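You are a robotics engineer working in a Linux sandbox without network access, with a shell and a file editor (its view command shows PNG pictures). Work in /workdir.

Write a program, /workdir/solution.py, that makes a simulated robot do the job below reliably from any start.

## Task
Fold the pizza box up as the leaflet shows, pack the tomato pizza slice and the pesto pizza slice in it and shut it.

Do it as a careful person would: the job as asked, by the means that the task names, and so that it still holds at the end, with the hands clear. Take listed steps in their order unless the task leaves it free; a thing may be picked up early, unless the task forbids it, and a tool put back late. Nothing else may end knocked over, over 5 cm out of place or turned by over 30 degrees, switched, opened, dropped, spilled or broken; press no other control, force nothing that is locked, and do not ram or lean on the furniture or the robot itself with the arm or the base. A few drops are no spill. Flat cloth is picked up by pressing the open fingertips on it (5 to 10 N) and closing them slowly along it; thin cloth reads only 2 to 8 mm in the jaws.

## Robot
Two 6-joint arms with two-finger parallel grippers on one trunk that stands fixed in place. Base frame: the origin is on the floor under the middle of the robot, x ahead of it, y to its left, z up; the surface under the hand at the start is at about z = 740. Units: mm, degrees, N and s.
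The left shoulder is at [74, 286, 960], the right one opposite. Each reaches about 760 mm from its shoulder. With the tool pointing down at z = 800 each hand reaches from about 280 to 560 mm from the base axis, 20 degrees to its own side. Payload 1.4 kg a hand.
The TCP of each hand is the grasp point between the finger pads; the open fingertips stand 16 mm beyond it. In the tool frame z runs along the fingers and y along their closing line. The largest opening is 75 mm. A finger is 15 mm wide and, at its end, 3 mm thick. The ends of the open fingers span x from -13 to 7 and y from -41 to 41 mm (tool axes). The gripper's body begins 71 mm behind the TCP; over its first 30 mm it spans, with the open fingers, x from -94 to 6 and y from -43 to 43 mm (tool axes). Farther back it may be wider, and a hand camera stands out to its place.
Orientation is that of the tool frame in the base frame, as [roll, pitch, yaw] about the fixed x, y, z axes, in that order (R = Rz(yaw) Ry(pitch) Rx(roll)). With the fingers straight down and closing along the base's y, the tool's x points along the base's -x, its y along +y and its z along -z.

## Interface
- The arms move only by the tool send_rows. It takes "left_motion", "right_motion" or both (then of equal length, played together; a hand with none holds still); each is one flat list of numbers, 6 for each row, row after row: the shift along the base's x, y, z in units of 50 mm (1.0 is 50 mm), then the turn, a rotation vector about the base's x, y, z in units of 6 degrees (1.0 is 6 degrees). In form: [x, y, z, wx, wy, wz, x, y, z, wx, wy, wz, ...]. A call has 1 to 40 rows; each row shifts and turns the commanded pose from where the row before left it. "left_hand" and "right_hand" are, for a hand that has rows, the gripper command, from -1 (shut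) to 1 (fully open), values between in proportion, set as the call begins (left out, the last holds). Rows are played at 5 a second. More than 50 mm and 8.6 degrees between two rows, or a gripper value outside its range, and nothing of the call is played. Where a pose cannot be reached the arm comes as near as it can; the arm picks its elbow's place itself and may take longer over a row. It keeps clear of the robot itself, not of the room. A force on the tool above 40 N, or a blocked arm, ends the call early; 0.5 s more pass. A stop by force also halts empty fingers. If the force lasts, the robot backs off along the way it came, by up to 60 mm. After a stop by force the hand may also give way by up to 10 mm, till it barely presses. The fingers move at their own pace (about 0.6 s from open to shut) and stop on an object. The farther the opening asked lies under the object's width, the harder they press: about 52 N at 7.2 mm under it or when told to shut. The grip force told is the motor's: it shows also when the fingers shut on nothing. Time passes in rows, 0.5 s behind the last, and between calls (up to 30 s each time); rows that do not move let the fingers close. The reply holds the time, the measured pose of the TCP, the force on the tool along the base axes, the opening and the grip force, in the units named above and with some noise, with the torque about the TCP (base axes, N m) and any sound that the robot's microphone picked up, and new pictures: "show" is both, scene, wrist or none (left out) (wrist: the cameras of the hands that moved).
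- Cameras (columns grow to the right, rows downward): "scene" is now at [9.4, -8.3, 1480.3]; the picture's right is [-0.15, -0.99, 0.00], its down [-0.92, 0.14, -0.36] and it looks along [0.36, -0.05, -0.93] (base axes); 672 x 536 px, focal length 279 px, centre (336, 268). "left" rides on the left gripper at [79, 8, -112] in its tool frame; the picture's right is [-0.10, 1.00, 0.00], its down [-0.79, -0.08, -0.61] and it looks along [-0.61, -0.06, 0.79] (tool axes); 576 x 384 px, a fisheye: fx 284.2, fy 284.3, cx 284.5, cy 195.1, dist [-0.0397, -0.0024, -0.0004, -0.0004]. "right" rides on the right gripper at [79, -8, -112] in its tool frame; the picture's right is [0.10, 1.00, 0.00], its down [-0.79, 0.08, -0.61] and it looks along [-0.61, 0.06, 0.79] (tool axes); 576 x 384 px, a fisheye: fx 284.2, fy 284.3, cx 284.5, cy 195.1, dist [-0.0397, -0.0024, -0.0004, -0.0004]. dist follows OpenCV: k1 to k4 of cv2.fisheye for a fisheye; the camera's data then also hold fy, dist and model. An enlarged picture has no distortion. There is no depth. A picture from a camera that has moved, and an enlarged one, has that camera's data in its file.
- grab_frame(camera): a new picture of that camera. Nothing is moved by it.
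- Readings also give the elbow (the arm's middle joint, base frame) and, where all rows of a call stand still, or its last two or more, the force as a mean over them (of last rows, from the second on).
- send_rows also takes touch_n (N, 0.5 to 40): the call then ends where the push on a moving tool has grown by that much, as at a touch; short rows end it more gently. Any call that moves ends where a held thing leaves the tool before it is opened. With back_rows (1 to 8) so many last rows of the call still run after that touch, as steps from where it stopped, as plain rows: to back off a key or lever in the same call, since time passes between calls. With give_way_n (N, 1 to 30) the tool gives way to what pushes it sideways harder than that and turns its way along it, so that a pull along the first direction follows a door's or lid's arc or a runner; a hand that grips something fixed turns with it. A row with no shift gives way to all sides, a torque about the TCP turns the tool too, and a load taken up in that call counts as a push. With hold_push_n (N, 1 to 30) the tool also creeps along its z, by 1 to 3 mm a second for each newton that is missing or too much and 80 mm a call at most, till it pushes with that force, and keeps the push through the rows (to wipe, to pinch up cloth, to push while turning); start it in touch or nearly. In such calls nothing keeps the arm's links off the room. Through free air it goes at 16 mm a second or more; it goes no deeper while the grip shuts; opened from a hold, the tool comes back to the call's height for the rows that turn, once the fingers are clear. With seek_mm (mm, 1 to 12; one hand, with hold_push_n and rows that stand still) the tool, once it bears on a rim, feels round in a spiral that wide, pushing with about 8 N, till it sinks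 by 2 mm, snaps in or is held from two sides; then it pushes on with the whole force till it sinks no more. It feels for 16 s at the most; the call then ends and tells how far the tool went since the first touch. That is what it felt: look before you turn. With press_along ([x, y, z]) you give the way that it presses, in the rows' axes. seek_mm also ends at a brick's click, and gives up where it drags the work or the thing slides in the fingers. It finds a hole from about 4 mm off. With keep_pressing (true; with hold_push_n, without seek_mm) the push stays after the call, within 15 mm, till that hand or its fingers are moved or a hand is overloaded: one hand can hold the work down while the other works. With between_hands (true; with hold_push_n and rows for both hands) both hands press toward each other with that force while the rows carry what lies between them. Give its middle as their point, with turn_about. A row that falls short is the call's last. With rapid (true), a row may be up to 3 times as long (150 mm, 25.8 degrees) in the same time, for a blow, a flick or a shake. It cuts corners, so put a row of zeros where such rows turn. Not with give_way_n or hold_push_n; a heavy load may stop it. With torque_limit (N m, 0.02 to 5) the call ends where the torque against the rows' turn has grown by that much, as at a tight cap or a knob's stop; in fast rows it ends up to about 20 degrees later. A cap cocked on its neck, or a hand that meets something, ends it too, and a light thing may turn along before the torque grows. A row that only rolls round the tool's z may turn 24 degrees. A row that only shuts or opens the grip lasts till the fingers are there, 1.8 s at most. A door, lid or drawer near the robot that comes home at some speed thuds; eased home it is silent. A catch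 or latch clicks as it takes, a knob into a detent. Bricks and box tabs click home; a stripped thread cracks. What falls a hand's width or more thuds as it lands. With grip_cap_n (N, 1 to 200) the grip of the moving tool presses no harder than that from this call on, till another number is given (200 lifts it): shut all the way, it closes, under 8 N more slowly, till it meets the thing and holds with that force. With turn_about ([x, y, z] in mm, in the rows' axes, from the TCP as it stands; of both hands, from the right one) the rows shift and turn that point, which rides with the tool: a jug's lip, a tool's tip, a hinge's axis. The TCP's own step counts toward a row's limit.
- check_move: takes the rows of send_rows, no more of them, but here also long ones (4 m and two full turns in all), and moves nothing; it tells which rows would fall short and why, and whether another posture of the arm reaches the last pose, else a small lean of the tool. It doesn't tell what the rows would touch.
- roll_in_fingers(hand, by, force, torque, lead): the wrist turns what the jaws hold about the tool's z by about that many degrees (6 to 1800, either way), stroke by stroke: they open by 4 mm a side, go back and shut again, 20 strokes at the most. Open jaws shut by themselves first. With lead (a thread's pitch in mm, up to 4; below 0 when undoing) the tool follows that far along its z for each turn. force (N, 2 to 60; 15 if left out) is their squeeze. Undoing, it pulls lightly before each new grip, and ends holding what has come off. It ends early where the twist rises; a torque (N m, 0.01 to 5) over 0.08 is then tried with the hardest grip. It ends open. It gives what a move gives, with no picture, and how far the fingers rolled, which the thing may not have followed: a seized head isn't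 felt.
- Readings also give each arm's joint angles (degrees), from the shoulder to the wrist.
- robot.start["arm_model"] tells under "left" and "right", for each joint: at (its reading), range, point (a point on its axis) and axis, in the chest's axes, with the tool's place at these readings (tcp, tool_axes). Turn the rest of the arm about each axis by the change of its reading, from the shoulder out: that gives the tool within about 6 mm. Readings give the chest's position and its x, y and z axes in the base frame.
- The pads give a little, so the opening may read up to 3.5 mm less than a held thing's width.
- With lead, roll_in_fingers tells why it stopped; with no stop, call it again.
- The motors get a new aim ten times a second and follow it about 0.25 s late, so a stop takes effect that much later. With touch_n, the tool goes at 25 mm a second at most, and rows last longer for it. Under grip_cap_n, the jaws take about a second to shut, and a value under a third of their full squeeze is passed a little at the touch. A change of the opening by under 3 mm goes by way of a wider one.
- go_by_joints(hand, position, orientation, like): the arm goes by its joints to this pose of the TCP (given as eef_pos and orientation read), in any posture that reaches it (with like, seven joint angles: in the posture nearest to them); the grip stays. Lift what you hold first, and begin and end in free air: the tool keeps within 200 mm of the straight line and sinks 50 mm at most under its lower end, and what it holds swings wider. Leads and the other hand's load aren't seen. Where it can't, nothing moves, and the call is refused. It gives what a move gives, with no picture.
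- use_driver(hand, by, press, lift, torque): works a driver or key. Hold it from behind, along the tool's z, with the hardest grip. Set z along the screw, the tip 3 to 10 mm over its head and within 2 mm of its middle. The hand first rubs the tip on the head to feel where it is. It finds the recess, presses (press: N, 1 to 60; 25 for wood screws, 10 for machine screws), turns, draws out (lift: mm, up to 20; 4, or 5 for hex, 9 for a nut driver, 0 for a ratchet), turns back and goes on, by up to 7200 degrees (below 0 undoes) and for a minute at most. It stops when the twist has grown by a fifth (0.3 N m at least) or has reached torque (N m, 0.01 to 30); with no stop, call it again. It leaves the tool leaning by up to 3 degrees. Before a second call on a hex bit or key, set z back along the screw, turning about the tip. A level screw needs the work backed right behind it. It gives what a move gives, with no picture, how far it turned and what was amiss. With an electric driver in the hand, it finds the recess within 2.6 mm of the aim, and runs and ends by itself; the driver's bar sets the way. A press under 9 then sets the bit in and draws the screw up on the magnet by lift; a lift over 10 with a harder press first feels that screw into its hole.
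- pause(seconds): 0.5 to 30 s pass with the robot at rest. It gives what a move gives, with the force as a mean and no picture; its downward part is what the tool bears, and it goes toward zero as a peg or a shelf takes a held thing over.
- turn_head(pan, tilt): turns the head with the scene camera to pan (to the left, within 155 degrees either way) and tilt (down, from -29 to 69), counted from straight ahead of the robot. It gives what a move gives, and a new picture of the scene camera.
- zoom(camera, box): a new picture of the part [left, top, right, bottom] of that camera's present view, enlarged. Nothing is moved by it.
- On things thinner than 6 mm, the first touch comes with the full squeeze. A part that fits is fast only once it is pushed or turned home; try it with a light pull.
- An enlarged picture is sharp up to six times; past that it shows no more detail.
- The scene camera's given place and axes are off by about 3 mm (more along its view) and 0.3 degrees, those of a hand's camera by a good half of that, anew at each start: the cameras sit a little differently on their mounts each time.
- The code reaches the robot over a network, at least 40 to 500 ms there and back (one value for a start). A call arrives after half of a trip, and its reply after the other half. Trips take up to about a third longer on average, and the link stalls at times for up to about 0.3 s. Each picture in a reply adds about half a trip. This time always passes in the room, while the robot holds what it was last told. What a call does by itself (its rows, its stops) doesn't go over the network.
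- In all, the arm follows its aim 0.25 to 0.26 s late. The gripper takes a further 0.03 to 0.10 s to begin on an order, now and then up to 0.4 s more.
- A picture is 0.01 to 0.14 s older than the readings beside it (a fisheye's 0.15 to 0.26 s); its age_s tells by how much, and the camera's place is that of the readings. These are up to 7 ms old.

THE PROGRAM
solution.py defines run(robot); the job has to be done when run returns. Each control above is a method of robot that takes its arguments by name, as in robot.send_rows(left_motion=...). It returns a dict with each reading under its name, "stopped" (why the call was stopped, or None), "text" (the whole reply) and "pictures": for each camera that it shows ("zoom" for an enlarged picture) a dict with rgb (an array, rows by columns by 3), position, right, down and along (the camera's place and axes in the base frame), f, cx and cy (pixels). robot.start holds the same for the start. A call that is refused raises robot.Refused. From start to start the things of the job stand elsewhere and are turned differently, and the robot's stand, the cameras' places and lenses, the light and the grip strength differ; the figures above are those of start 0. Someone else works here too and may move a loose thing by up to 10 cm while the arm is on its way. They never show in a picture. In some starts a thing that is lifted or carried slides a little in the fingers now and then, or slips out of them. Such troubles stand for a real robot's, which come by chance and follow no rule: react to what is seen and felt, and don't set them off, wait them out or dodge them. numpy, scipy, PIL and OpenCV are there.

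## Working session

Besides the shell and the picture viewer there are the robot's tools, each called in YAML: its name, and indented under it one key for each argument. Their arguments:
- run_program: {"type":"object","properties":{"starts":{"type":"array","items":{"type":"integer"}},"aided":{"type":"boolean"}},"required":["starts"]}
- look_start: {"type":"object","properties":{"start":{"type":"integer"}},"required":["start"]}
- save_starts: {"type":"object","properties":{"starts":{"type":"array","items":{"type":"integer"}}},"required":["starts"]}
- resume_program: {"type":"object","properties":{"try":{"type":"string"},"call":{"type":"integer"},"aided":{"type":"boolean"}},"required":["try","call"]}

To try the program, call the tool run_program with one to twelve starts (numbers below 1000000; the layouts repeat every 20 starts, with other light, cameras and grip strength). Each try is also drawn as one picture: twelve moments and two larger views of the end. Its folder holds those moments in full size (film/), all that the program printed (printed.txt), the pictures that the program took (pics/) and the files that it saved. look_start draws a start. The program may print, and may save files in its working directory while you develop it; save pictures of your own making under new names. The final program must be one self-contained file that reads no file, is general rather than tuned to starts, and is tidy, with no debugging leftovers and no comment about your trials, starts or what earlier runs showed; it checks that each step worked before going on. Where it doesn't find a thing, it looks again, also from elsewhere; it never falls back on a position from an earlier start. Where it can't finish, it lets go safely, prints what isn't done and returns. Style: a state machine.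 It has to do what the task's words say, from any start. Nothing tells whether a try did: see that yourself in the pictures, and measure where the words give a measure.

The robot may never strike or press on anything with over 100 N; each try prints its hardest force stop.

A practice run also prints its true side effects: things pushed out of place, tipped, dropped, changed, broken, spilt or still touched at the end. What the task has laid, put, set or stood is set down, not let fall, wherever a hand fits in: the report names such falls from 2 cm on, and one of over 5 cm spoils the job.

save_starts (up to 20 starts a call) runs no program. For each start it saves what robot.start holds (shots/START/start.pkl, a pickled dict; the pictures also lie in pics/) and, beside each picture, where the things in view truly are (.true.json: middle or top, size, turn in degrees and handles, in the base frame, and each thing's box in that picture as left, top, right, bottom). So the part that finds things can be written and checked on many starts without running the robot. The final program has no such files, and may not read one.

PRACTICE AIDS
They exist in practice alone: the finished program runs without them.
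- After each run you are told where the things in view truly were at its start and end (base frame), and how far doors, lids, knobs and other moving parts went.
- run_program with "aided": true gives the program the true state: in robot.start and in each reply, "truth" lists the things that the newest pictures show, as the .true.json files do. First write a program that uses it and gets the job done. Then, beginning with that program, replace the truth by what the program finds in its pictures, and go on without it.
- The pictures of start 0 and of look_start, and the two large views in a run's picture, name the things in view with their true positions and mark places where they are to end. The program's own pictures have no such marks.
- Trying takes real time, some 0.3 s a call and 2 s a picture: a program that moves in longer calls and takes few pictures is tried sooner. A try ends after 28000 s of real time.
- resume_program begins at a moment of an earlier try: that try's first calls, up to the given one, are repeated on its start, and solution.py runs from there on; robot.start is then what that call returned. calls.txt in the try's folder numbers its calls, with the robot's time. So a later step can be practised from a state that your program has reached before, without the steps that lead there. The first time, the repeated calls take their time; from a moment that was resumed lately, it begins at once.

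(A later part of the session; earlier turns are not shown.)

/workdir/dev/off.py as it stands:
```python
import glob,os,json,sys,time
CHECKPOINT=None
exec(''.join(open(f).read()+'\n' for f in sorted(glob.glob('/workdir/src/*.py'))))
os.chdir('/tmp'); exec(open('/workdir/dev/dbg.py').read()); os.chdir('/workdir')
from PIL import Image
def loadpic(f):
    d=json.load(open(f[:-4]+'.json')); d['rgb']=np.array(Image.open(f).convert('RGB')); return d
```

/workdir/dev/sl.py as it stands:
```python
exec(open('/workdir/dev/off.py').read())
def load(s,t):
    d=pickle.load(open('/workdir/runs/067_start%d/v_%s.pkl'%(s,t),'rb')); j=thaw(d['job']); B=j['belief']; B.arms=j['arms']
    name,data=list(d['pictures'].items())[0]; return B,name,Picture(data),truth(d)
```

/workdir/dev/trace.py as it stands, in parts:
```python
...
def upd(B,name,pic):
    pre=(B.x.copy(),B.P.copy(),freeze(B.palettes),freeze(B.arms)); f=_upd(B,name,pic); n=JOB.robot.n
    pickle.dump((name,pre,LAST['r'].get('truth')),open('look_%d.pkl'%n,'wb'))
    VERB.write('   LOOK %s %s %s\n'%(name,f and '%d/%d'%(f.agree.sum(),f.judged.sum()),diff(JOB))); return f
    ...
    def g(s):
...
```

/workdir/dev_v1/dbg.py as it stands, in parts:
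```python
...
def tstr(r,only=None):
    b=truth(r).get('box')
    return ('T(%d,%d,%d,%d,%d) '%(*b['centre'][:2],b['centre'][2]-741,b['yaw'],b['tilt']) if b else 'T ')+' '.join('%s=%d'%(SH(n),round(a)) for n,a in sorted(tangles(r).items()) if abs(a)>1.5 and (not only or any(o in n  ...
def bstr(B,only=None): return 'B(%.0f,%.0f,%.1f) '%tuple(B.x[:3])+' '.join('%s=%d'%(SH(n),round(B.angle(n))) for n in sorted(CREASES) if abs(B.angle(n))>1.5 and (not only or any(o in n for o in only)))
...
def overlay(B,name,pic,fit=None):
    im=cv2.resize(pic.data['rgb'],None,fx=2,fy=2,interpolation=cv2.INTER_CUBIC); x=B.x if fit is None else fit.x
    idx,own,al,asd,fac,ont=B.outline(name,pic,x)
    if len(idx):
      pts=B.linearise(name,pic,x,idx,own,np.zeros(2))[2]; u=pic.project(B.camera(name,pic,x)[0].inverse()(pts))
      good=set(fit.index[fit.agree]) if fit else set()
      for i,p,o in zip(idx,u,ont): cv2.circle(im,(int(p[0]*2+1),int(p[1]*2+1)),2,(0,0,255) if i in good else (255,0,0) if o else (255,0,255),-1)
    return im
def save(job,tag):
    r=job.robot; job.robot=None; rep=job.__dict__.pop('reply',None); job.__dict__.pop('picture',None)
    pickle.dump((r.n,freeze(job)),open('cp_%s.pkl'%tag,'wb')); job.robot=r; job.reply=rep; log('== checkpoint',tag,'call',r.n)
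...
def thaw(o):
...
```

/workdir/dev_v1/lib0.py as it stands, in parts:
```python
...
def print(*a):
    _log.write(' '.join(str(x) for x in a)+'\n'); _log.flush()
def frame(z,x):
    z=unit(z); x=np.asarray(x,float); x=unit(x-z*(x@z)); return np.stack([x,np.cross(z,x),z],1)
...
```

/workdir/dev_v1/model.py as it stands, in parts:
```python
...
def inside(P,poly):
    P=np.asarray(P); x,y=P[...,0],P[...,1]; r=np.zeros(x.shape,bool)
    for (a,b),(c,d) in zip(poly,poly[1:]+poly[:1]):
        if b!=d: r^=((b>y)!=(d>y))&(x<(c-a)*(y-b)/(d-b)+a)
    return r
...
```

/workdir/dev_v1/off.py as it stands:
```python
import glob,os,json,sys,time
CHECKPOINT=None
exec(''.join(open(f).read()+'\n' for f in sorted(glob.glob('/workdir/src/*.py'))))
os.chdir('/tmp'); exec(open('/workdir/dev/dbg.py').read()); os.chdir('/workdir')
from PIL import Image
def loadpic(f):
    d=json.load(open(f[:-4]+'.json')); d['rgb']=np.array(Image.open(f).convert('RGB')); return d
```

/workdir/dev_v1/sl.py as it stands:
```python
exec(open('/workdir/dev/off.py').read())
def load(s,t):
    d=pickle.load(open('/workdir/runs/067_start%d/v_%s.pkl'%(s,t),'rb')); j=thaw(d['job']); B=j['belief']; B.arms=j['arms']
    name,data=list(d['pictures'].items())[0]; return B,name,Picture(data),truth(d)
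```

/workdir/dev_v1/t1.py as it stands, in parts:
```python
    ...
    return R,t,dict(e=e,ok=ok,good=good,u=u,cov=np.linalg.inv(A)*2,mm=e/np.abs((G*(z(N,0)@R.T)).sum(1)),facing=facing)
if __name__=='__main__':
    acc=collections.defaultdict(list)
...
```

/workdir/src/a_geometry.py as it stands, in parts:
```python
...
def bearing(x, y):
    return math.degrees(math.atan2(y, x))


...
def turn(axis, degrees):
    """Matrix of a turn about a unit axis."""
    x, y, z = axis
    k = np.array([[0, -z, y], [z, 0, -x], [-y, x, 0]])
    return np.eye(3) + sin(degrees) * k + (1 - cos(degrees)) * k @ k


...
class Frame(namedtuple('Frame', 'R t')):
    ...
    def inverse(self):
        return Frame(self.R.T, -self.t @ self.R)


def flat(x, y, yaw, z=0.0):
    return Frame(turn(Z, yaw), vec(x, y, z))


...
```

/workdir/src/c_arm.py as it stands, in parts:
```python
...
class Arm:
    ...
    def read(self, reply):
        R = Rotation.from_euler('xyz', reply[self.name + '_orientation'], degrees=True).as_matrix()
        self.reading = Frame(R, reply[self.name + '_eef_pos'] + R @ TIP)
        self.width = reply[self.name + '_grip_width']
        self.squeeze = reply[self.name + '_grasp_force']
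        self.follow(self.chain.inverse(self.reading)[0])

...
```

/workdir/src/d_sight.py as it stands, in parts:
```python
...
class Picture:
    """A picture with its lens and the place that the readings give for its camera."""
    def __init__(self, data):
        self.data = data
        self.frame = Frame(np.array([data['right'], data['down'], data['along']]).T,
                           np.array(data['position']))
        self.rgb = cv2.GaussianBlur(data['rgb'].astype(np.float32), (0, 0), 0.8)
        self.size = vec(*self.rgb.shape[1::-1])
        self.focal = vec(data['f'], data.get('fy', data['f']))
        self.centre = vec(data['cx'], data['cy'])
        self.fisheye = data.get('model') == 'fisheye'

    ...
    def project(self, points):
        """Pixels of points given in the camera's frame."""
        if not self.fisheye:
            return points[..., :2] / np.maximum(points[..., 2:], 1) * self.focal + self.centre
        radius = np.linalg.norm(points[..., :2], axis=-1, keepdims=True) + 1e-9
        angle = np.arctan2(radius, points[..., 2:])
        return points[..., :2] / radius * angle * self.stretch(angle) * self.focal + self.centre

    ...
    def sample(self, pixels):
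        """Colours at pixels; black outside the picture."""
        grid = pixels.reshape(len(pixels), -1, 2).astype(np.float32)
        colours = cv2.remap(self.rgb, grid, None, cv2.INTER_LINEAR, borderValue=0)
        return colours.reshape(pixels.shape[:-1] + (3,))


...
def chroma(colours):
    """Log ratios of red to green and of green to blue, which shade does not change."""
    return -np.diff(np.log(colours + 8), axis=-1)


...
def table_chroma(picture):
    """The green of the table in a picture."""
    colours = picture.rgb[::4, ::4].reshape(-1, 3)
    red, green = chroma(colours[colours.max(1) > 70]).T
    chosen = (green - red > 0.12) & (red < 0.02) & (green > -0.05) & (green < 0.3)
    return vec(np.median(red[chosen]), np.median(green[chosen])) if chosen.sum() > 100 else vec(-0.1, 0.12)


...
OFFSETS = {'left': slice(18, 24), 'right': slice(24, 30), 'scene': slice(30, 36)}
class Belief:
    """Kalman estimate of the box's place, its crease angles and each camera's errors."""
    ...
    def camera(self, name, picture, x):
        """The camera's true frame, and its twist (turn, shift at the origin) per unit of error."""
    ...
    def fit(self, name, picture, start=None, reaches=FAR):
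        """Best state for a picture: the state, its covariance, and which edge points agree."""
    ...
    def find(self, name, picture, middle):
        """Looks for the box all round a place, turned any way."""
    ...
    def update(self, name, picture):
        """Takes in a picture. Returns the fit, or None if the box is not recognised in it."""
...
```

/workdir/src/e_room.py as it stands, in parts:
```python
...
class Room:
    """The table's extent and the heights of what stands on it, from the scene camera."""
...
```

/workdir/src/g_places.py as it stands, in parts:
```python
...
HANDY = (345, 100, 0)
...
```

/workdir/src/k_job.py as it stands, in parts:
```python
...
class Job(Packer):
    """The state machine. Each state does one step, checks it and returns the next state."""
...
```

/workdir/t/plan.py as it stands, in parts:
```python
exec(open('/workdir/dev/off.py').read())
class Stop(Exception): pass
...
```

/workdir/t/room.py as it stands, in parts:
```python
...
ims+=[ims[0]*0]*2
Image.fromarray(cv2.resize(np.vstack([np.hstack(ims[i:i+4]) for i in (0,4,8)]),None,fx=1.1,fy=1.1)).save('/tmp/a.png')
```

```bash
cd /workdir; cat runs/068_start1/log.txt | cut -c1-200; sh V 068_start1 1 30; ls runs/068_start1/pics | head -40; ls runs/068_start1/*.pkl
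```

```text
3 == survey t=6 T(470,170,0,14,0)  d(1,-1,-0) 
9 shift [471 169  14] goal [345. 120.] 0 -> [349 122   3]
21 stroke side- ('left', -1, 0) 0->13 true 14   [346 124   2] d(-16,-0,0) 
33 stroke side- ('left', -1, 0) 13->27 true 26   [373 126   4] d(-16,1,-0) 
45 stroke side- ('left', -1, 0) 27->40 true 37   [402 125   4] d(-16,1,0) 
52 shift [402 125   4] goal [345. 100.] 0 -> [350 102   0]
67 stroke side- ('left', -1, 0) 40->83 true 81  bent 148 [352 101   0] d(-19,0,0) be- 5/-1
79 stroke side+ ('left', 1, 0) 0->12 true 12   [346 104   0] d(-18,2,1) be- 5/-1
  NOTE 88 stopped in row 1 (left hand): the force on the tool passed its limit at 40 N (the readings are from after the stop); the commanded pose is now the measured one
91 stroke side+ ('left', 1, 0) 12->27 true 26   [326 102  -1] d(-17,-3,1) 
92 TROUBLE in side_walls ['stroke:1167', 'approach:953', 'look:946'] the left camera does not show the box as expected
95 == recover t=222 T(343,105,0,-2,0)  d(-17,-3,1) 
97 == survey t=229 T(343,105,0,-2,0)  d(-3,-0,-0) side- 86/80
99 TROUBLE in side_walls ['fold:1153', 'stroke:1169', 'look:946'] the left camera does not show the box as expected
102 == recover t=247 T(331,113,0,-6,0)  d(5,-8,5) side+ 29/17 side- 86/80
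104 == survey t=254 T(331,113,0,-6,0)  d(-4,-1,1) side- 86/80
106 TROUBLE in side_walls ['fold:1153', 'stroke:1169', 'look:946'] the left camera does not show the box as expected
109 == recover t=271 T(324,118,1,-8,0)  d(2,-6,3) side- 86/80
111 == survey t=278 T(324,118,1,-8,0)  d(-5,-1,0) side- 86/80
112 TROUBLE in side_walls ['stroke:1167', 'approach:953', 'look:946'] the left camera does not show the box as expected
115 == recover t=293 T(324,118,1,-8,0)  d(-5,-1,0) side- 86/80
117 == survey t=300 T(324,118,1,-8,0)  d(-5,-1,0) side- 86/80
118 TROUBLE in side_walls ['stroke:1167', 'approach:953', 'look:946'] the left camera does not show the box as expected
121 == recover t=315 T(324,118,1,-8,0)  d(-5,-1,0) side- 86/80
123 == survey t=322 T(324,118,1,-8,0)  d(-5,-1,0) side- 86/80
124 TROUBLE in side_walls ['stroke:1167', 'approach:953', 'look:946'] the left camera does not show the box as expected
127 == recover t=337 T(324,118,1,-8,0)  d(-5,-1,0) side- 86/80
129 == survey t=344 T(324,118,1,-8,0)  d(-5,-1,0) side- 86/80
130 TROUBLE in side_walls ['stroke:1167', 'approach:953', 'look:946'] the left camera does not show the box as expected
1 survey:1488 T(470,170,0,14,0) 
2 survey:1488 T(470,170,0,14,0) 
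3 survey:1490 T(470,170,0,14,0) 
   LOOK scene 314/331 d(1,-1,-0) 
4 shift_box:1055 l[-1 29 53] w75.0 g0 F[ 0  0 -1] T(470,170,0,14,0) 
   LOOK left 113/143 d(-0,-0,0) 
5 drag:1070 l[-3 30 -1] w74.6 g0 F[ 0  0 -9] T(470,170,0,14,0) 
6 drag:1073 l[-124   10    1] w75.1 g0 F[-4  0 -9] T(361,125,0,2,0) 
7 drag:1082 l[-123    8    2] w75.0 g0 F[  0   0 -10] T(361,125,0,2,0) 
8 shift_box:1057 l[-123    8   57] w75.1 g0 F[0 0 1] T(361,125,0,2,0) 
9 shift_box:1060 l[ 4 28 58] w75.1 g0 F[0 0 2] T(361,125,0,2,0) 
   LOOK left 76/120 d(-12,-3,1) 
   ARRANGE 'left', -1, 0) at [349.1 122.5   2.7] 16.7s
10 stroke:1167 l[-86   0  46] w75.1 g0 F[ 1  0 -3] T(361,125,0,2,0) 
   LOOK left 79/125 d(-15,-1,0) 
11 stroke:1169 l[-86   1  10] w75.1 g0 F[ 1  0 -3] T(361,125,0,2,0) 
   LOOK left 61/93 d(-16,-0,-0) 
12 draw_up:1199 l[-92   2  -3] w75.1 g0 F[ -1   0 -14] T(361,125,0,2,0) 
13 draw_up:1200 l[-91   1  -3] w61.3 g14 F[  0   0 -18] T(361,124,0,2,0) side-=2
14 draw_up:1204 l[-91   2  -2] w61.6 g0 F[  1   0 -18] T(361,125,0,2,0) 
15 draw_up:1207 l[-90   3  -3] w58.6 g13 F[  2  -1 -21] T(361,124,0,2,0) 
16 draw_up:1210 l[-89   2   2] w57.3 g15 F[  2  -1 -20] T(361,124,0,2,0) side-=19
17 draw_up:1210 l[-85   3   5] w55.5 g11 F[  3  -1 -18] T(361,124,0,2,0) side-=35
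18 draw_up:1219 l[-82   2   4] w39.8 g0 F[ 0 -1 -7] T(362,124,0,2,0) side-=14
19 draw_up:1221 l[-92   2  11] w64.9 g0 F[ 1  0 -2] T(362,124,0,2,0) side-=14
20 stroke:1178 l[-92   2  25] w65.0 g0 F[0 0 1] T(362,124,0,2,0) side-=14
21 stroke:1179 l[-86   2  46] w75.0 g0 F[0 0 0] T(362,124,0,2,0) side-=14
   LOOK left 92/139 d(-16,-0,0) 
   ARRANGE 'left', -1, 0) at [346.2 123.5   2.2] 0.0s
22 stroke:1167 l[-86   2  46] w75.0 g0 F[ 0  0 -1] T(362,124,0,2,0) side-=14
   LOOK left 91/139 d(-16,0,0) 
23 stroke:1169 l[-87   1  10] w75.0 g0 F[ 0  0 -3] T(362,124,0,2,0) side-=14
   LOOK left 61/88 d(-16,-0,0) 
24 draw_up:1199 l[-91   3  -3] w75.0 g0 F[ -2   0 -13] T(362,124,0,2,0) side-=14
25 draw_up:1200 l[-89   2  -3] w64.8 g9 F[ -1   0 -17] T(361,124,0,2,0) side-=14
26 draw_up:1204 l[-86   4  -3] w64.7 g8 F[  1   0 -19] T(361,124,0,2,0) side-=15
27 draw_up:1207 l[-84   5  -3] w64.4 g14 F[  3   0 -21] T(361,124,0,2,0) side-=15
28 draw_up:1210 l[-81   4   4] w56.0 g6 F[  2  -1 -18] T(363,124,0,2,0) side-=45
29 draw_up:1210 l[-77   6   5] w43.4 g1 F[  5  -1 -14] T(369,124,0,3,0) side-=54
30 draw_up:1219 l[-70   2   6] w29.0 g9 F[ 1  0 -7] T(388,124,0,4,0) side-=42
000_left.json
000_left.png
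000_right.json
000_right.png
000_scene.json
000_scene.png
004_scene.json
004_scene.png
005_left.json
005_left.png
012_left.json
012_left.png
013_left.json
013_left.png
015_left.json
015_left.png
028_left.json
028_left.png
029_left.json
029_left.png
031_left.json
031_left.png
044_left.json
044_left.png
045_left.json
045_left.png
047_left.json
047_left.png
060_left.json
060_left.png
061_left.json
061_left.png
069_left.json
069_left.png
070_left.json
070_left.png
072_left.json
072_left.png
088_left.json
088_left.png
runs/068_start1/cp_side_walls_104.pkl
runs/068_start1/cp_side_walls_111.pkl
runs/068_start1/cp_side_walls_117.pkl
runs/068_start1/cp_side_walls_123.pkl
runs/068_start1/cp_side_walls_129.pkl
runs/068_start1/cp_side_walls_3.pkl
runs/068_start1/cp_side_walls_97.pkl
runs/068_start1/look_10.pkl
runs/068_start1/look_104.pkl
runs/068_start1/look_105.pkl
runs/068_start1/look_106.pkl
runs/068_start1/look_11.pkl
runs/068_start1/look_111.pkl
runs/068_start1/look_112.pkl
runs/068_start1/look_117.pkl
runs/068_start1/look_118.pkl
runs/068_start1/look_123.pkl
runs/068_start1/look_124.pkl
runs/068_start1/look_129.pkl
runs/068_start1/look_130.pkl
runs/068_start1/look_21.pkl
runs/068_start1/look_22.pkl
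runs/068_start1/look_23.pkl
runs/068_start1/look_3.pkl
runs/068_start1/look_33.pkl
runs/068_start1/look_34.pkl
runs/068_start1/look_35.pkl
runs/068_start1/look_4.pkl
runs/068_start1/look_45.pkl
runs/068_start1/look_46.pkl
runs/068_start1/look_52.pkl
runs/068_start1/look_53.pkl
runs/068_start1/look_54.pkl
runs/068_start1/look_67.pkl
runs/068_start1/look_68.pkl
runs/068_start1/look_69.pkl
runs/068_start1/look_79.pkl
runs/068_start1/look_80.pkl
runs/068_start1/look_81.pkl
runs/068_start1/look_9.pkl
runs/068_start1/look_91.pkl
runs/068_start1/look_92.pkl
runs/068_start1/look_97.pkl
runs/068_start1/look_98.pkl
runs/068_start1/look_99.pkl
```

```bash
cd /workdir; df -h . | tail -1; nproc; free -g | head -2; cat runs/068_start1/pics/012_left.json; echo; cat > t/look.py <<'E'
exec(open('/workdir/dev/off.py').read())
def replay(run,n):
    d='/workdir/runs/%s/'%run; L=pickle.load(open(d+'look_%d.pkl'%n,'rb')); name,(x,P,pal,arms),T=L[:3]
    arms=thaw(arms); fs=sorted(glob.glob(d+'pics/*_%s.json'%name))
    if len(L)>3:
        f=min(fs,key=lambda f:(lambda j:np.abs(np.array(j['position'])-L[3][0]).sum()+abs(j.get('age_s',0)-L[3][1]))(json.load(open(f))))
    else:
        ns=[k for k in sorted(int(os.path.basename(f)[5:-4]) for f in glob.glob(d+'look_*.pkl')) if pickle.load(open(d+'look_%d.pkl'%k,'rb'))[0]==name]; f=fs[1+ns.index(n)]
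    pic=Picture(loadpic(f[:-5]+'.png')); B=Belief.__new__(Belief); B.x,B.P,B.palettes,B.arms=x,P,thaw(pal),arms
    if len(L)>4: B.__dict__.update(L[4])
    return B,name,pic,dict(truth=T or [])
if __name__=='__main__' and len(sys.argv)>1 and sys.argv[0].endswith('look.py'):
    ims=[]
    for a in sys.argv[1:]:
        run,n=a.split(':'); B,name,pic,T=replay(run,int(n)); print(a,name,bstr(B),'|',tstr(T),B.palettes[name].__dict__,B.x[OFFSETS[name]], name!='scene' and B.arms[name].lens_shift)
        im0=overlay(B,name,pic); f=B.fit(name,pic); print('  first',f.agree.sum(),f.judged.sum()); g=B.update(name,pic); print('  after',g and (g.agree.sum(),g.judged.sum()),bstr(B),B.x[OFFSETS[name]])
        ims.append(np.hstack([cv2.resize(i,(691,461),interpolation=cv2.INTER_AREA) for i in (im0,overlay(B,name,pic,g or f))]))
    Image.fromarray(np.vstack(ims)).save('/tmp/a.png')
E
python3 t/look.py 068_start1:4 068_start1:9 068_start1:11
```

```text
/dev/vda        252G  2.1G   80G   3% /
2
               total        used        free      shared  buff/cache   available
Mem:               3           0           3           0           0           3
{"position": [351.7, 226.1, 926.4], "right": [0.9979, -0.0503, 0.0401], "down": [-0.0643, -0.7728, 0.6313], "along": [-0.0007, -0.6326, -0.7745], "f": 284.2, "cx": 284.5, "cy": 195.1, "fy": 284.3, "dist": [-0.0397, -0.0024, -0.0004, -0.0004], "model": "fisheye", "age_s": 0.203}
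068_start1:4 left B(471,169,13.9)  | T(470,170,0,14,0)  {'table': -0.0802001953125, 'card': 0.2197998046875} [0. 0. 0. 0. 0. 0.] [-0.4 -0.  -1.2]
  first 113 143
  after (np.int64(113), np.int64(143)) B(470,170,14.0)  [ 0.2 -0.3 -0.5  0.7  0.2 -2.2]
068_start1:9 left B(345,120,0.0)  | T(361,125,0,2,0)  {'table': -0.08066225051879883, 'card': 0.18514060974121094} [ 0.2 -0.3 -0.5  0.7  0.2 -2.2] [-0.4 -0.  -1.2]
  first 68 118
  after (np.int64(76), np.int64(120)) B(349,122,2.7)  [ 0.2 -0.  -0.4  1.2 -0.1 -2.3]
068_start1:11 left B(346,124,2.2)  | T(361,125,0,2,0)  {'table': -0.07369160652160645, 'card': 0.18302679061889648} [ 0.   0.5 -0.2  1.9 -0.3 -2.4] [-0.4 -0.  -1.2]
  first 61 93
  after (np.int64(61), np.int64(93)) B(345,125,2.0)  [ 0.   0.3  0.1  2.  -0.2 -2.6]
```

View /tmp/a.png

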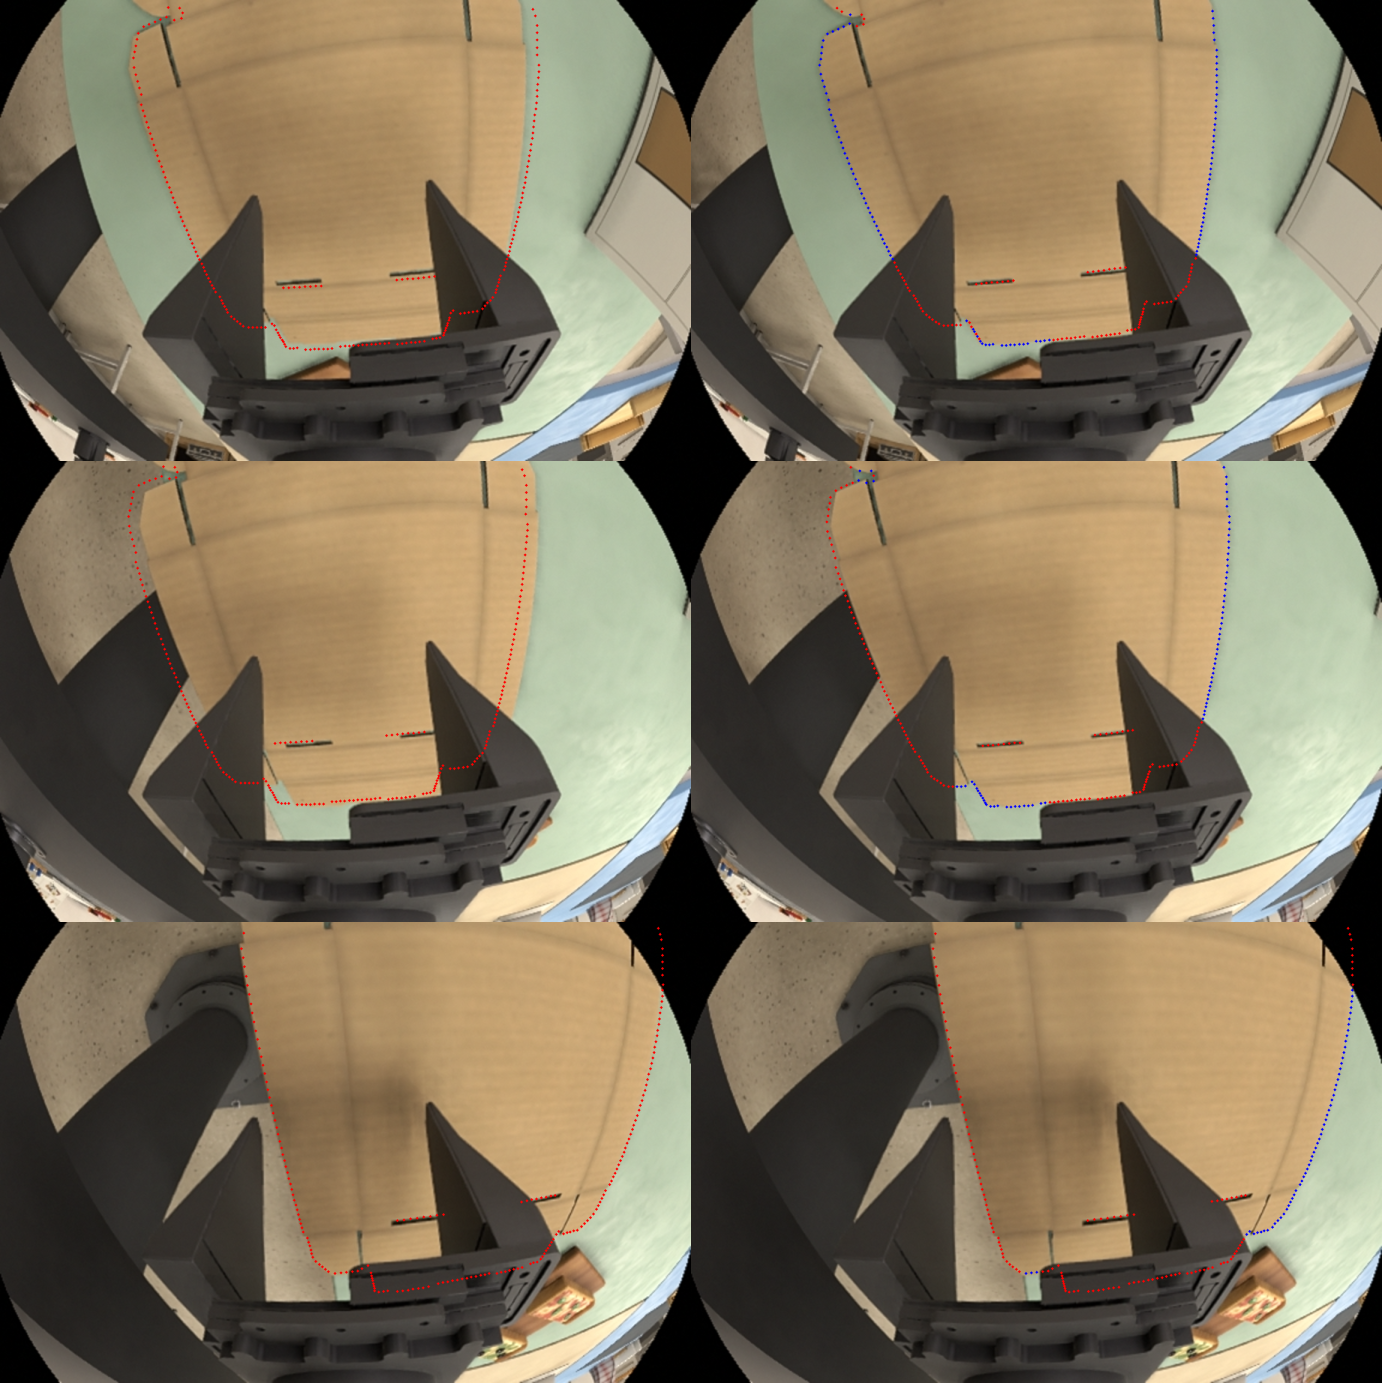

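```bash
cd /workdir; ls shots | tr '\n' ' '; cat t/room.py; cat t/plan.py
```

```text
0 1 10 11 12 13 14 15 16 17 18 19 2 3 4 5 6 7 8 9 exec(open('/workdir/dev/sl.py').read())
ims=[]
for s in (0,1,2,3,4,5,7,8,9,10):
    B0,n,p,T=load(s,'scene'); B=Belief(B0.arms); B.x[:3]=380,130,0; t=time.time()
    x=B.search('scene',p,220,range(-180,180,4)); B.x=x; B.P[:3,:3]=np.diag([100,100,16]); f=B.update('scene',p)
    R=Room(B,p); b=T['box']
    print(s,'%.1fs'%(time.time()-t),B.x[:3]-(b['centre'][:2]+[b['yaw']]),f and (f.agree.sum(),f.judged.sum()),np.abs(B.x[ANGLES]).max(),table_chroma(p).round(2).tolist())
    im=np.zeros(R.SHAPE+(3,),np.uint8); im[R.inside>0]=(0,90,0); im[R.inside>50]=(0,140,0); im[R.heights>0]=np.stack([100+R.heights*.55,0*R.heights,R.heights*.9],-1)[R.heights>0]
    P=B.box(PATTERN.points); im[R.cells(P)]=255
    for nm in('leaflet','serving board'):
        o=T.get(nm)
        if o:
            sx,sy=o['size'][:2]; F=flat(*o['centre'][:2],o['yaw']); u=np.linspace(-.5,.5,80)
            im[R.cells(F(np.array([(a*sx,b*sy,0) for a in u for b in(-.5,.5)]+[(b*sx,a*sy,0) for a in u for b in(-.5,.5)])))]=(0,255,255)
    ims.append(np.pad(im[::-1,::-1],((2,2),(2,2),(0,0)),constant_values=128))
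ims+=[ims[0]*0]*2
Image.fromarray(cv2.resize(np.vstack([np.hstack(ims[i:i+4]) for i in (0,4,8)]),None,fx=1.1,fy=1.1)).save('/tmp/a.png')
exec(open('/workdir/dev/off.py').read())
class Stop(Exception): pass
class Fake:
    Refused=Stop
for s in map(int,sys.argv[1:]):
    d=pickle.load(open('/workdir/runs/067_start%d/v_scene.pkl'%s,'rb')); f=Fake(); f.start=pickle.load(open('/workdir/shots/%d/start.pkl'%s,'rb'))
    j=Job(f); p=Picture(d['pictures']['scene']); j.belief.find('scene',p,HANDY); j.room=Room(j.belief,p); B=j.belief; out=[]
    def arrange(*roles,**k):
        t=time.time(); e,spot=j.best_spot(roles); o=[j.choose(spot,r)[1] for r in roles]
        out.append('%s:%d(%d,%d,%d)%s%s'%(tag,e,*spot.t[:2],round(bearing(*spot.R[:2,0])),''.join(x[0][0] if x else '-' for x in o),' %ds'%(time.time()-t) if time.time()-t>2 else '')); B.x[:3]=*spot.t[:2],bearing(*spot.R[:2,0]); raise Stop
    j.arrange=arrange
    def go(t,fn,*a,**after):
        global tag; tag=t
        try: fn(*a)
        except Stop: pass
    for n in('side-','side+'): go(n[0]+n[-1],j.stroke,n,148,0,0); B.expect(n,89,1)
    for n in EARS: B.expect(n,-18,1)
    for n in EARS: go(SH(n),j.fold_ear,n); B.expect(n,88,1)
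    go('top',j.stroke,'top',None,0,0); go('front',j.roll_front)
    for n in('front','top','inner'): B.expect(n,90,1)
    go('tabs',j.press_front)
    for n in('wing-','wing+','flap'): go(n[0]+n[-1],j.stroke,n,148,0,0); B.expect(n,60 if n=='flap' else 95,1)
    go('back',j.raise_back); B.expect('back',37,1); go('shut',j.lower_lid)
    print(s,' '.join(out).replace('(345,100,0)','.'))
```

```bash
cd /workdir; cat > t/edge.py <<'E'
exec(open('/workdir/dev/off.py').read())
class Fake: Refused=Exception
ims=[]
for s in range(20):
    f=Fake(); f.start=pickle.load(open('/workdir/shots/%d/start.pkl'%s,'rb')); j=Job(f); p=Picture(f.start['pictures']['scene'])
    ok=j.belief.find('scene',p,HANDY); R=Room(j.belief,p)
    def edge(y):
        col=R.inside[:,int((y+600)/5)]; k=np.flatnonzero(col>0); return (100+5*k[0],100+5*k[-1]) if len(k) else None
    print(s,bool(ok),j.belief.x[:3].round(),[edge(y) for y in(-100,100,400)])
    # rectified picture
    g=np.stack(np.meshgrid(np.arange(850,100,-4.),np.arange(600,-600,-4.),indexing='ij'),-1); g=np.dstack([g,np.full(g.shape[:2],740.)])
    ims.append(p.sample(p.project(p.frame.inverse()(g))).astype(np.uint8))
Image.fromarray(np.vstack([np.hstack(ims[i:i+5]) for i in range(0,20,5)])).save('/tmp/a.png')
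E
cd t; python3 edge.py | sed 's/np.int64//g'
```

```text
0 True [281.  42.  27.] [((165), (805)), ((150), (710)), ((125), (525))]
1 True [471. 169.  14.] [((265), (895)), ((260), (895)), ((260), (770))]
2 True [382. 169.  21.] [((170), (795)), ((150), (795)), ((120), (725))]
3 True [325.  74.  32.] [((185), (855)), ((185), (855)), ((185), (850))]
4 True [444. 213.   2.] [((190), (855)), ((190), (850)), ((190), (690))]
5 True [321. 274.  34.] [((185), (590)), ((185), (640)), ((225), (720))]
6 True [361. 124.   1.] [((190), (810)), ((195), (810)), ((195), (810))]
7 True [254.  50. -23.] [((195), (805)), ((195), (810)), ((195), (810))]
8 True [293. 194.  49.] [((190), (810)), ((190), (805)), ((190), (665))]
9 True [286. 127.  10.] [((195), (815)), ((200), (810)), ((210), (685))]
10 True [308.  43. -16.] [((165), (740)), ((150), (730)), ((125), (620))]
11 True [307. 153.  20.] [((175), (835)), ((170), (765)), ((165), (645))]
12 True [411. 233. -30.] [((185), (855)), ((185), (850)), ((190), (640))]
13 True [395. 169.  14.] [((215), (895)), ((215), (880)), ((215), (855))]
14 True [363. 201. -16.] [((210), (895)), ((210), (895)), ((210), (750))]
15 True [339. 263.  -7.] [((205), (895)), ((205), (895)), ((205), (825))]
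16 True [412. 165.  -8.] [((215), (895)), ((215), (870)), ((215), (735))]
17 True [403. 148.  -3.] [((190), (865)), ((190), (860)), ((190), (740))]
18 True [456.  61. -13.] [((265), (895)), ((260), (895)), ((260), (895))]
19 True [347. 107. -22.] [((215), (895)), ((220), (850)), ((220), (710))]
```

View /tmp/a.png

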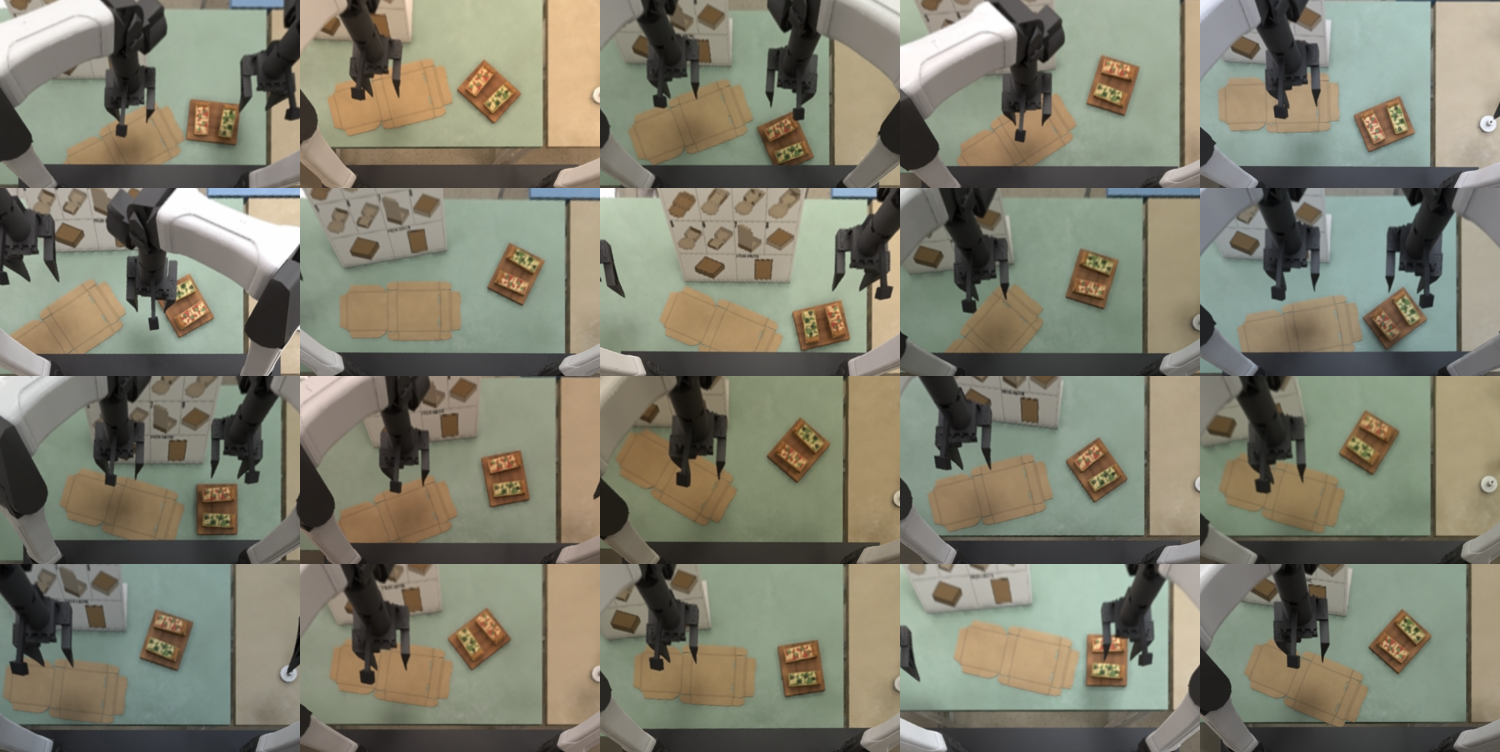

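```bash
cd /workdir; cat dev/sl.py; cat > t/s0.py <<'E'
exec(open('/workdir/dev/sl.py').read())
ims=[]
for s,tag in ((0,'hover0'),(2,'hover1'),(9,'low0'),(3,'low1'),(0,'held'),(8,'held')):
    B,n,p,T=load(s,tag); ims.append(cv2.resize(p.data['rgb'],None,fx=.8,fy=.8,interpolation=cv2.INTER_AREA))
print(T['pesto pizza slice'])
Image.fromarray(np.vstack([np.hstack(ims[:3]),np.hstack(ims[3:])])).save('/tmp/a.png')
E
cd t; python3 s0.py
```

```text
exec(open('/workdir/dev/off.py').read())
def load(s,t):
    d=pickle.load(open('/workdir/runs/067_start%d/v_%s.pkl'%(s,t),'rb')); j=thaw(d['job']); B=j['belief']; B.arms=j['arms']
    name,data=list(d['pictures'].items())[0]; return B,name,Picture(data),truth(d)
{'name': 'pesto pizza slice', 'centre': [536.0, -182.0, 817.0], 'size': [125.0, 52.0, 22.0], 'yaw': -110.0, 'tilt': 0, 'foot_top_z': [806.0, 827.0]}
```

View /tmp/a.png

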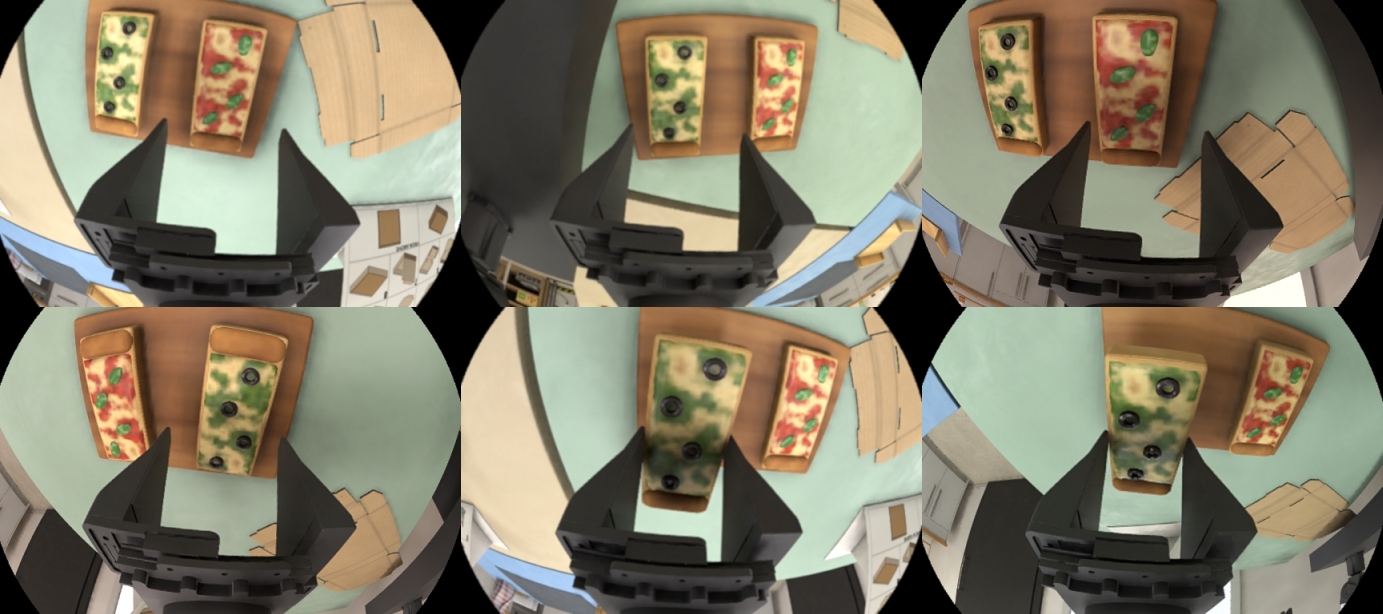

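```bash
cd /workdir; cat > src/e_slices.py <<'E'
# --------------------------------------------------------------------------- finding the slices

SLICES = ('tomato', 'pesto')
TOPPING_HEIGHT = 14
Sighting = namedtuple('Sighting', 'frame score')


def topping_maps(colours, table):
    """How much each colour looks like tomato sauce, like greens and like crust."""
    red, green = np.moveaxis(chroma(colours) - table, -1, 0)
    lit = colours.max(-1) > 40
    sauce = np.clip(np.minimum(red - 1.6 * green - 0.2, red - 0.4) / 0.2, 0, 1)
    greens = np.clip(np.minimum(green - red - 0.25, green - 0.25) / 0.15, 0, 1)
    crust = np.clip(1.5 - np.hypot(red - 0.56, green - 0.7) / 0.18, 0, 1)
    return [(layer * lit).astype(np.float32) for layer in (sauce, greens, crust)]


def slice_templates(cell, yaw):
    """The topping with a bare band round it, and the crust roll at the -x end."""
    steps = np.arange(-round(80 / cell), round(80 / cell) + 1) * cell
    x, y = np.moveaxis(np.stack(np.meshgrid(steps, steps), -1) @ turn(Z, yaw)[:2, :2], -1, 0)

    def patch(first, last, half):
        return np.clip(np.minimum(np.minimum(x - first, last - x), half - np.abs(y)) / cell + 0.5, 0, 1)

    templates = 2 * patch(-40, 59, 22.5) - patch(-48, 67, 31), 2 * patch(-61, -43, 24) - patch(-61, 75, 26)
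    return [(template * cell ** 2 / 4500).astype(np.float32) for template in templates]


def find_slice(kind, picture, camera, table, guess, radius):
    """Matches a slice whose underside lies in the plane of a guessed frame, in view of a camera."""
    def best_match(frame, radius, cell, yaws):
        steps = np.arange(-round((80 + radius) / cell), round((80 + radius) / cell) + 1) * cell
        points = np.stack([*np.meshgrid(steps, steps), np.full((len(steps),) * 2, TOPPING_HEIGHT)], -1)
        seen = camera.inverse()(frame(points))
        sauce, greens, crust = topping_maps(picture.sample(picture.project(seen)) * (seen[..., 2:] > 20), table)
        topping = sauce + 0.3 * greens if kind == 'tomato' else greens - 2 * sauce
        best = (-np.inf,)
        for yaw in yaws:
            inside, roll = slice_templates(cell, yaw)
            score = cv2.matchTemplate(topping, inside, cv2.TM_CCORR)
            roll = np.clip(cv2.matchTemplate(crust, roll, cv2.TM_CCORR), -0.3, 0.3)
            _, peak, _, where = cv2.minMaxLoc(score * (1 + roll))
            best = max(best, (peak, yaw, where))
        return Sighting(frame * flat(*(np.array(best[2]) - (len(score) - 1) / 2) * cell, best[1]), best[0])

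    rough = best_match(guess, radius, 3, range(0, 360, 6))
    return best_match(rough.frame, 6, 1, range(-5, 6))
E
cat > t/s1.py <<'E'
exec(open('/workdir/dev/sl.py').read())
ims=[]
for s in (0,1,2,3,4,5,7,8,9,10):
    out=''
    for tag in ('scene','hover0','low0','hover1','low1','held'):
        B,n,p,T=load(s,tag); cam=B.camera(n,p,B.x)[0]; tab=table_chroma(p)
        for kind in SLICES if tag=='scene' else [SLICES[tag[-1]!='0']]:
            t=T[kind+' pizza slice']; F=flat(*t['centre'][:2],t['yaw'],t['foot_top_z'][0]); t0=time.time()
            g=flat(420,-50,0,752) if tag=='scene' else flat(F.t[0]+30,F.t[1]-20,0,F.t[2])
            r=find_slice(kind,p,cam,tab,g,400 if tag=='scene' else 120); d=F.inverse()*r.frame
            out+=' %s(%d,%d,%d|%.2f)'%(tag[0]+kind[0],round(d.t[0]),round(d.t[1]),round(bearing(*d.R[:2,0])),r.score)
            if s in(0,8,9):
                st=np.arange(-75,76,1.); pts=np.stack([*np.meshgrid(st,st[35:-35]),np.full((81,151),14.)],-1); c=p.sample(p.project(cam.inverse()(r.frame(pts))))
                im=np.vstack([c,np.dstack(topping_maps(c,tab))*255]).astype(np.uint8).copy()
                for o in(0,81): cv2.rectangle(im,(75-62,o+40-26),(75+62,o+40+26),(255,255,255),1)
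                ims.append(im)
    print(s,out,'%.1fs'%(time.time()-t0))
Image.fromarray(cv2.resize(np.vstack([np.hstack(ims[i:i+7]) for i in(0,7,14)]),None,fx=1.35,fy=1.35)).save('/tmp/a.png')
E
cd t; python3 s1.py
```

```text
0  st(-4,-5,-4|0.05) sp(19,-1,-171|0.15) ht(5,-2,-3|0.28) lt(6,-1,-3|0.30) hp(5,-40,94|0.24) lp(6,-21,-87|0.20) hp(45,6,-83|0.16) 0.2s
1  st(12,12,166|0.05) sp(-10,-27,-72|0.13) ht(23,8,180|0.27) lt(5,7,0|0.27) hp(11,-30,99|0.25) lp(12,-31,99|0.23) hp(44,21,-82|0.16) 0.2s
2  st(2,0,8|0.07) sp(2,-42,101|0.14) ht(-2,14,3|0.26) lt(17,14,-176|0.27) hp(11,-20,93|0.18) lp(10,-3,-86|0.18) hp(39,16,112|0.17) 0.2s
3  st(11,1,-178|0.06) sp(1,-23,-78|0.10) ht(-3,13,-4|0.26) lt(-1,10,-1|0.27) hp(-15,-6,-87|0.26) lp(-15,-28,92|0.26) hp(-17,9,-129|0.23) 0.2s
4  st(21,2,-178|0.10) sp(0,-20,-78|0.14) ht(6,5,1|0.30) lt(5,5,0|0.32) hp(10,0,-1|0.28) lp(19,-39,90|0.24) hp(43,9,-76|0.20) 0.3s
5  st(19,3,-174|0.09) sp(7,-39,96|0.12) ht(1,-9,1|0.25) lt(1,-8,2|0.26) hp(19,-8,-178|0.29) lp(19,-7,-177|0.31) hp(23,-6,-175|0.28) 0.3s
7  st(-8,4,6|0.08) sp(1,-18,-80|0.13) ht(7,1,179|0.28) lt(9,2,179|0.30) hp(-9,-21,-84|0.26) lp(-5,-40,96|0.25) hp(-31,2,-82|0.27) 0.3s
8  st(10,24,-143|0.05) sp(0,-34,111|0.10) ht(7,-8,-1|0.29) lt(26,-6,179|0.30) hp(8,-48,96|0.24) lp(7,-28,-85|0.19) hp(54,-20,105|0.18) 0.2s
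9  st(-4,9,3|0.10) sp(-4,-13,-81|0.12) ht(15,9,3|0.30) lt(31,11,-177|0.31) hp(14,-40,98|0.24) lp(13,-22,-82|0.22) hp(46,5,-76|0.19) 0.1s
10  st(15,-4,-176|0.09) sp(-7,-30,-72|0.14) ht(18,8,-179|0.29) lt(-1,7,1|0.29) hp(0,-13,-81|0.20) lp(12,-11,-88|0.20) hp(25,17,-170|0.21) 0.2s
```

View /tmp/a.png

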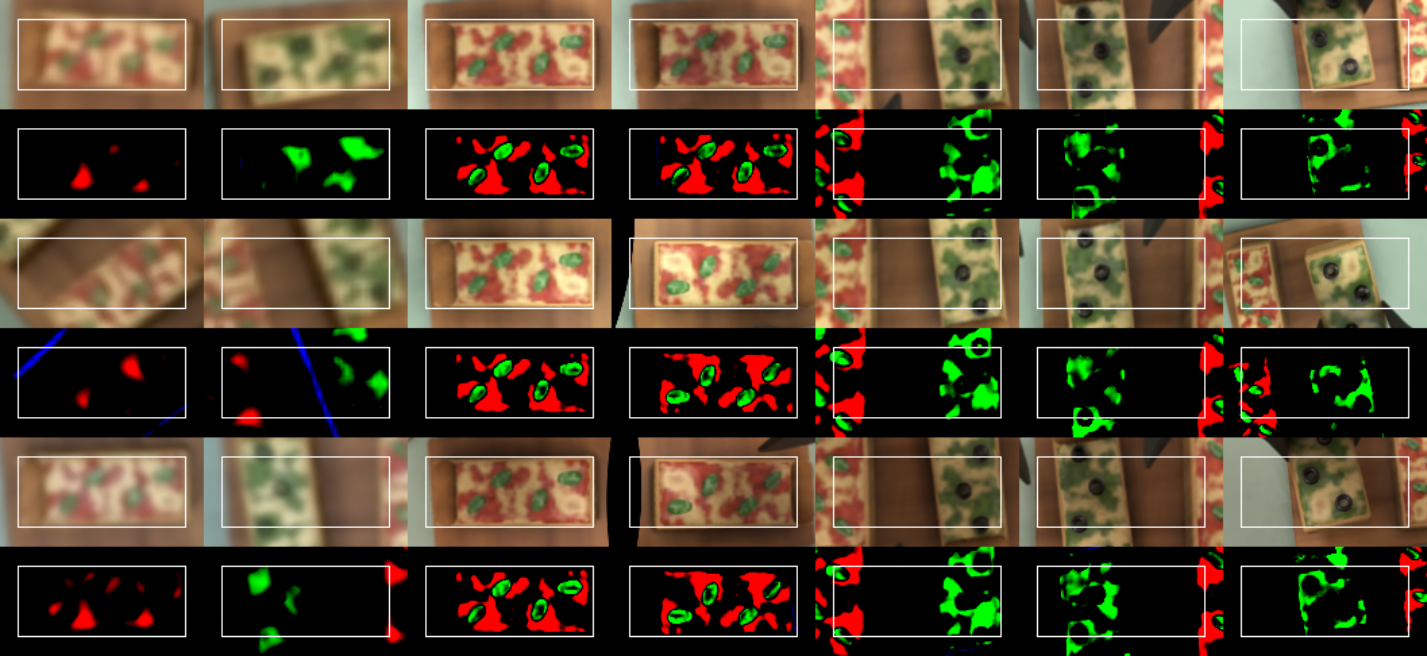

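```bash
cd /workdir; cat > t/s2.py <<'E'
exec(open('/workdir/dev/sl.py').read())
ims=[]
for s in (0,1,2,3,4,5,7,8,9,10):
  out=''
  for tag in('scene','low0'):
    B,n,p,T=load(s,tag); cam=B.camera(n,p,B.x)[0]; tab=table_chroma(p)
    t=T['tomato pizza slice']; F=flat(*t['centre'][:2],t['yaw'],t['foot_top_z'][0])
    if tag!='scene':
        r=find_slice('tomato',p,cam,tab,F,40); d=F.inverse()*r.frame
        F=r.frame if d.R[0,0]>0 else r.frame*flat(19,0,180)
    st=np.arange(-85,86,1.); pts=np.stack([*np.meshgrid(st,np.arange(-140,141,1.)),np.full((281,171),14.)],-1); c=p.sample(p.project(cam.inverse()(F(pts))))
    u=chroma(c)-tab
    def m(x0,x1,y0,y1): return np.median(u[140+y0:140+y1,85+x0:85+x1].reshape(-1,2),0).round(2).tolist()+[int(np.median(c[140+y0:140+y1,85+x0:85+x1,0]))]
    out+=' %s crust%s board%s'%(tag[0],m(-58,-48,-15,15),np.round(np.array([m(-30,30,40,50),m(-30,30,-50,-40)])[np.argmax([m(-30,30,40,50)[0],m(-30,30,-50,-40)[0]])],2).tolist())
    if s in(0,4,8): ims.append(np.vstack([c,np.dstack([(u[...,0]-.2)*300,(u[...,1]-.1)*400,0*u[...,0]]).clip(0,255)]).astype(np.uint8))
  print(s,out)
Image.fromarray(cv2.resize(np.hstack(ims),None,fx=1.35,fy=1.35)).save('/tmp/a.png')
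E
cd t; python3 s2.py
```

```text
0  s crust[0.46, 0.38, 149] board[0.44, 0.23, 132.0] l crust[0.48, 0.36, 135] board[0.47, 0.26, 116.0]
1  s crust[0.48, 0.4, 159] board[0.44, 0.22, 141.0] l crust[0.46, 0.36, 166] board[0.42, 0.19, 133.0]
2  s crust[0.45, 0.35, 151] board[0.42, 0.21, 117.0] l crust[0.47, 0.37, 152] board[0.43, 0.2, 123.0]
3  s crust[0.47, 0.33, 168] board[0.44, 0.22, 107.0] l crust[0.48, 0.37, 133] board[0.45, 0.24, 98.0]
4  s crust[0.43, 0.34, 180] board[0.42, 0.21, 149.0] l crust[0.48, 0.35, 107] board[0.46, 0.23, 108.0]
5  s crust[0.46, 0.37, 165] board[0.43, 0.21, 143.0] l crust[0.49, 0.37, 116] board[0.48, 0.3, 124.0]
7  s crust[0.46, 0.37, 136] board[0.43, 0.23, 100.0] l crust[0.48, 0.4, 114] board[0.46, 0.27, 92.0]
8  s crust[0.47, 0.36, 139] board[0.43, 0.22, 106.0] l crust[0.48, 0.35, 147] board[0.47, 0.25, 156.0]
9  s crust[0.47, 0.36, 143] board[0.42, 0.18, 125.0] l crust[0.47, 0.34, 125] board[0.45, 0.22, 138.0]
10  s crust[0.49, 0.36, 119] board[0.44, 0.2, 103.0] l crust[0.48, 0.37, 108] board[0.44, 0.22, 80.0]
```

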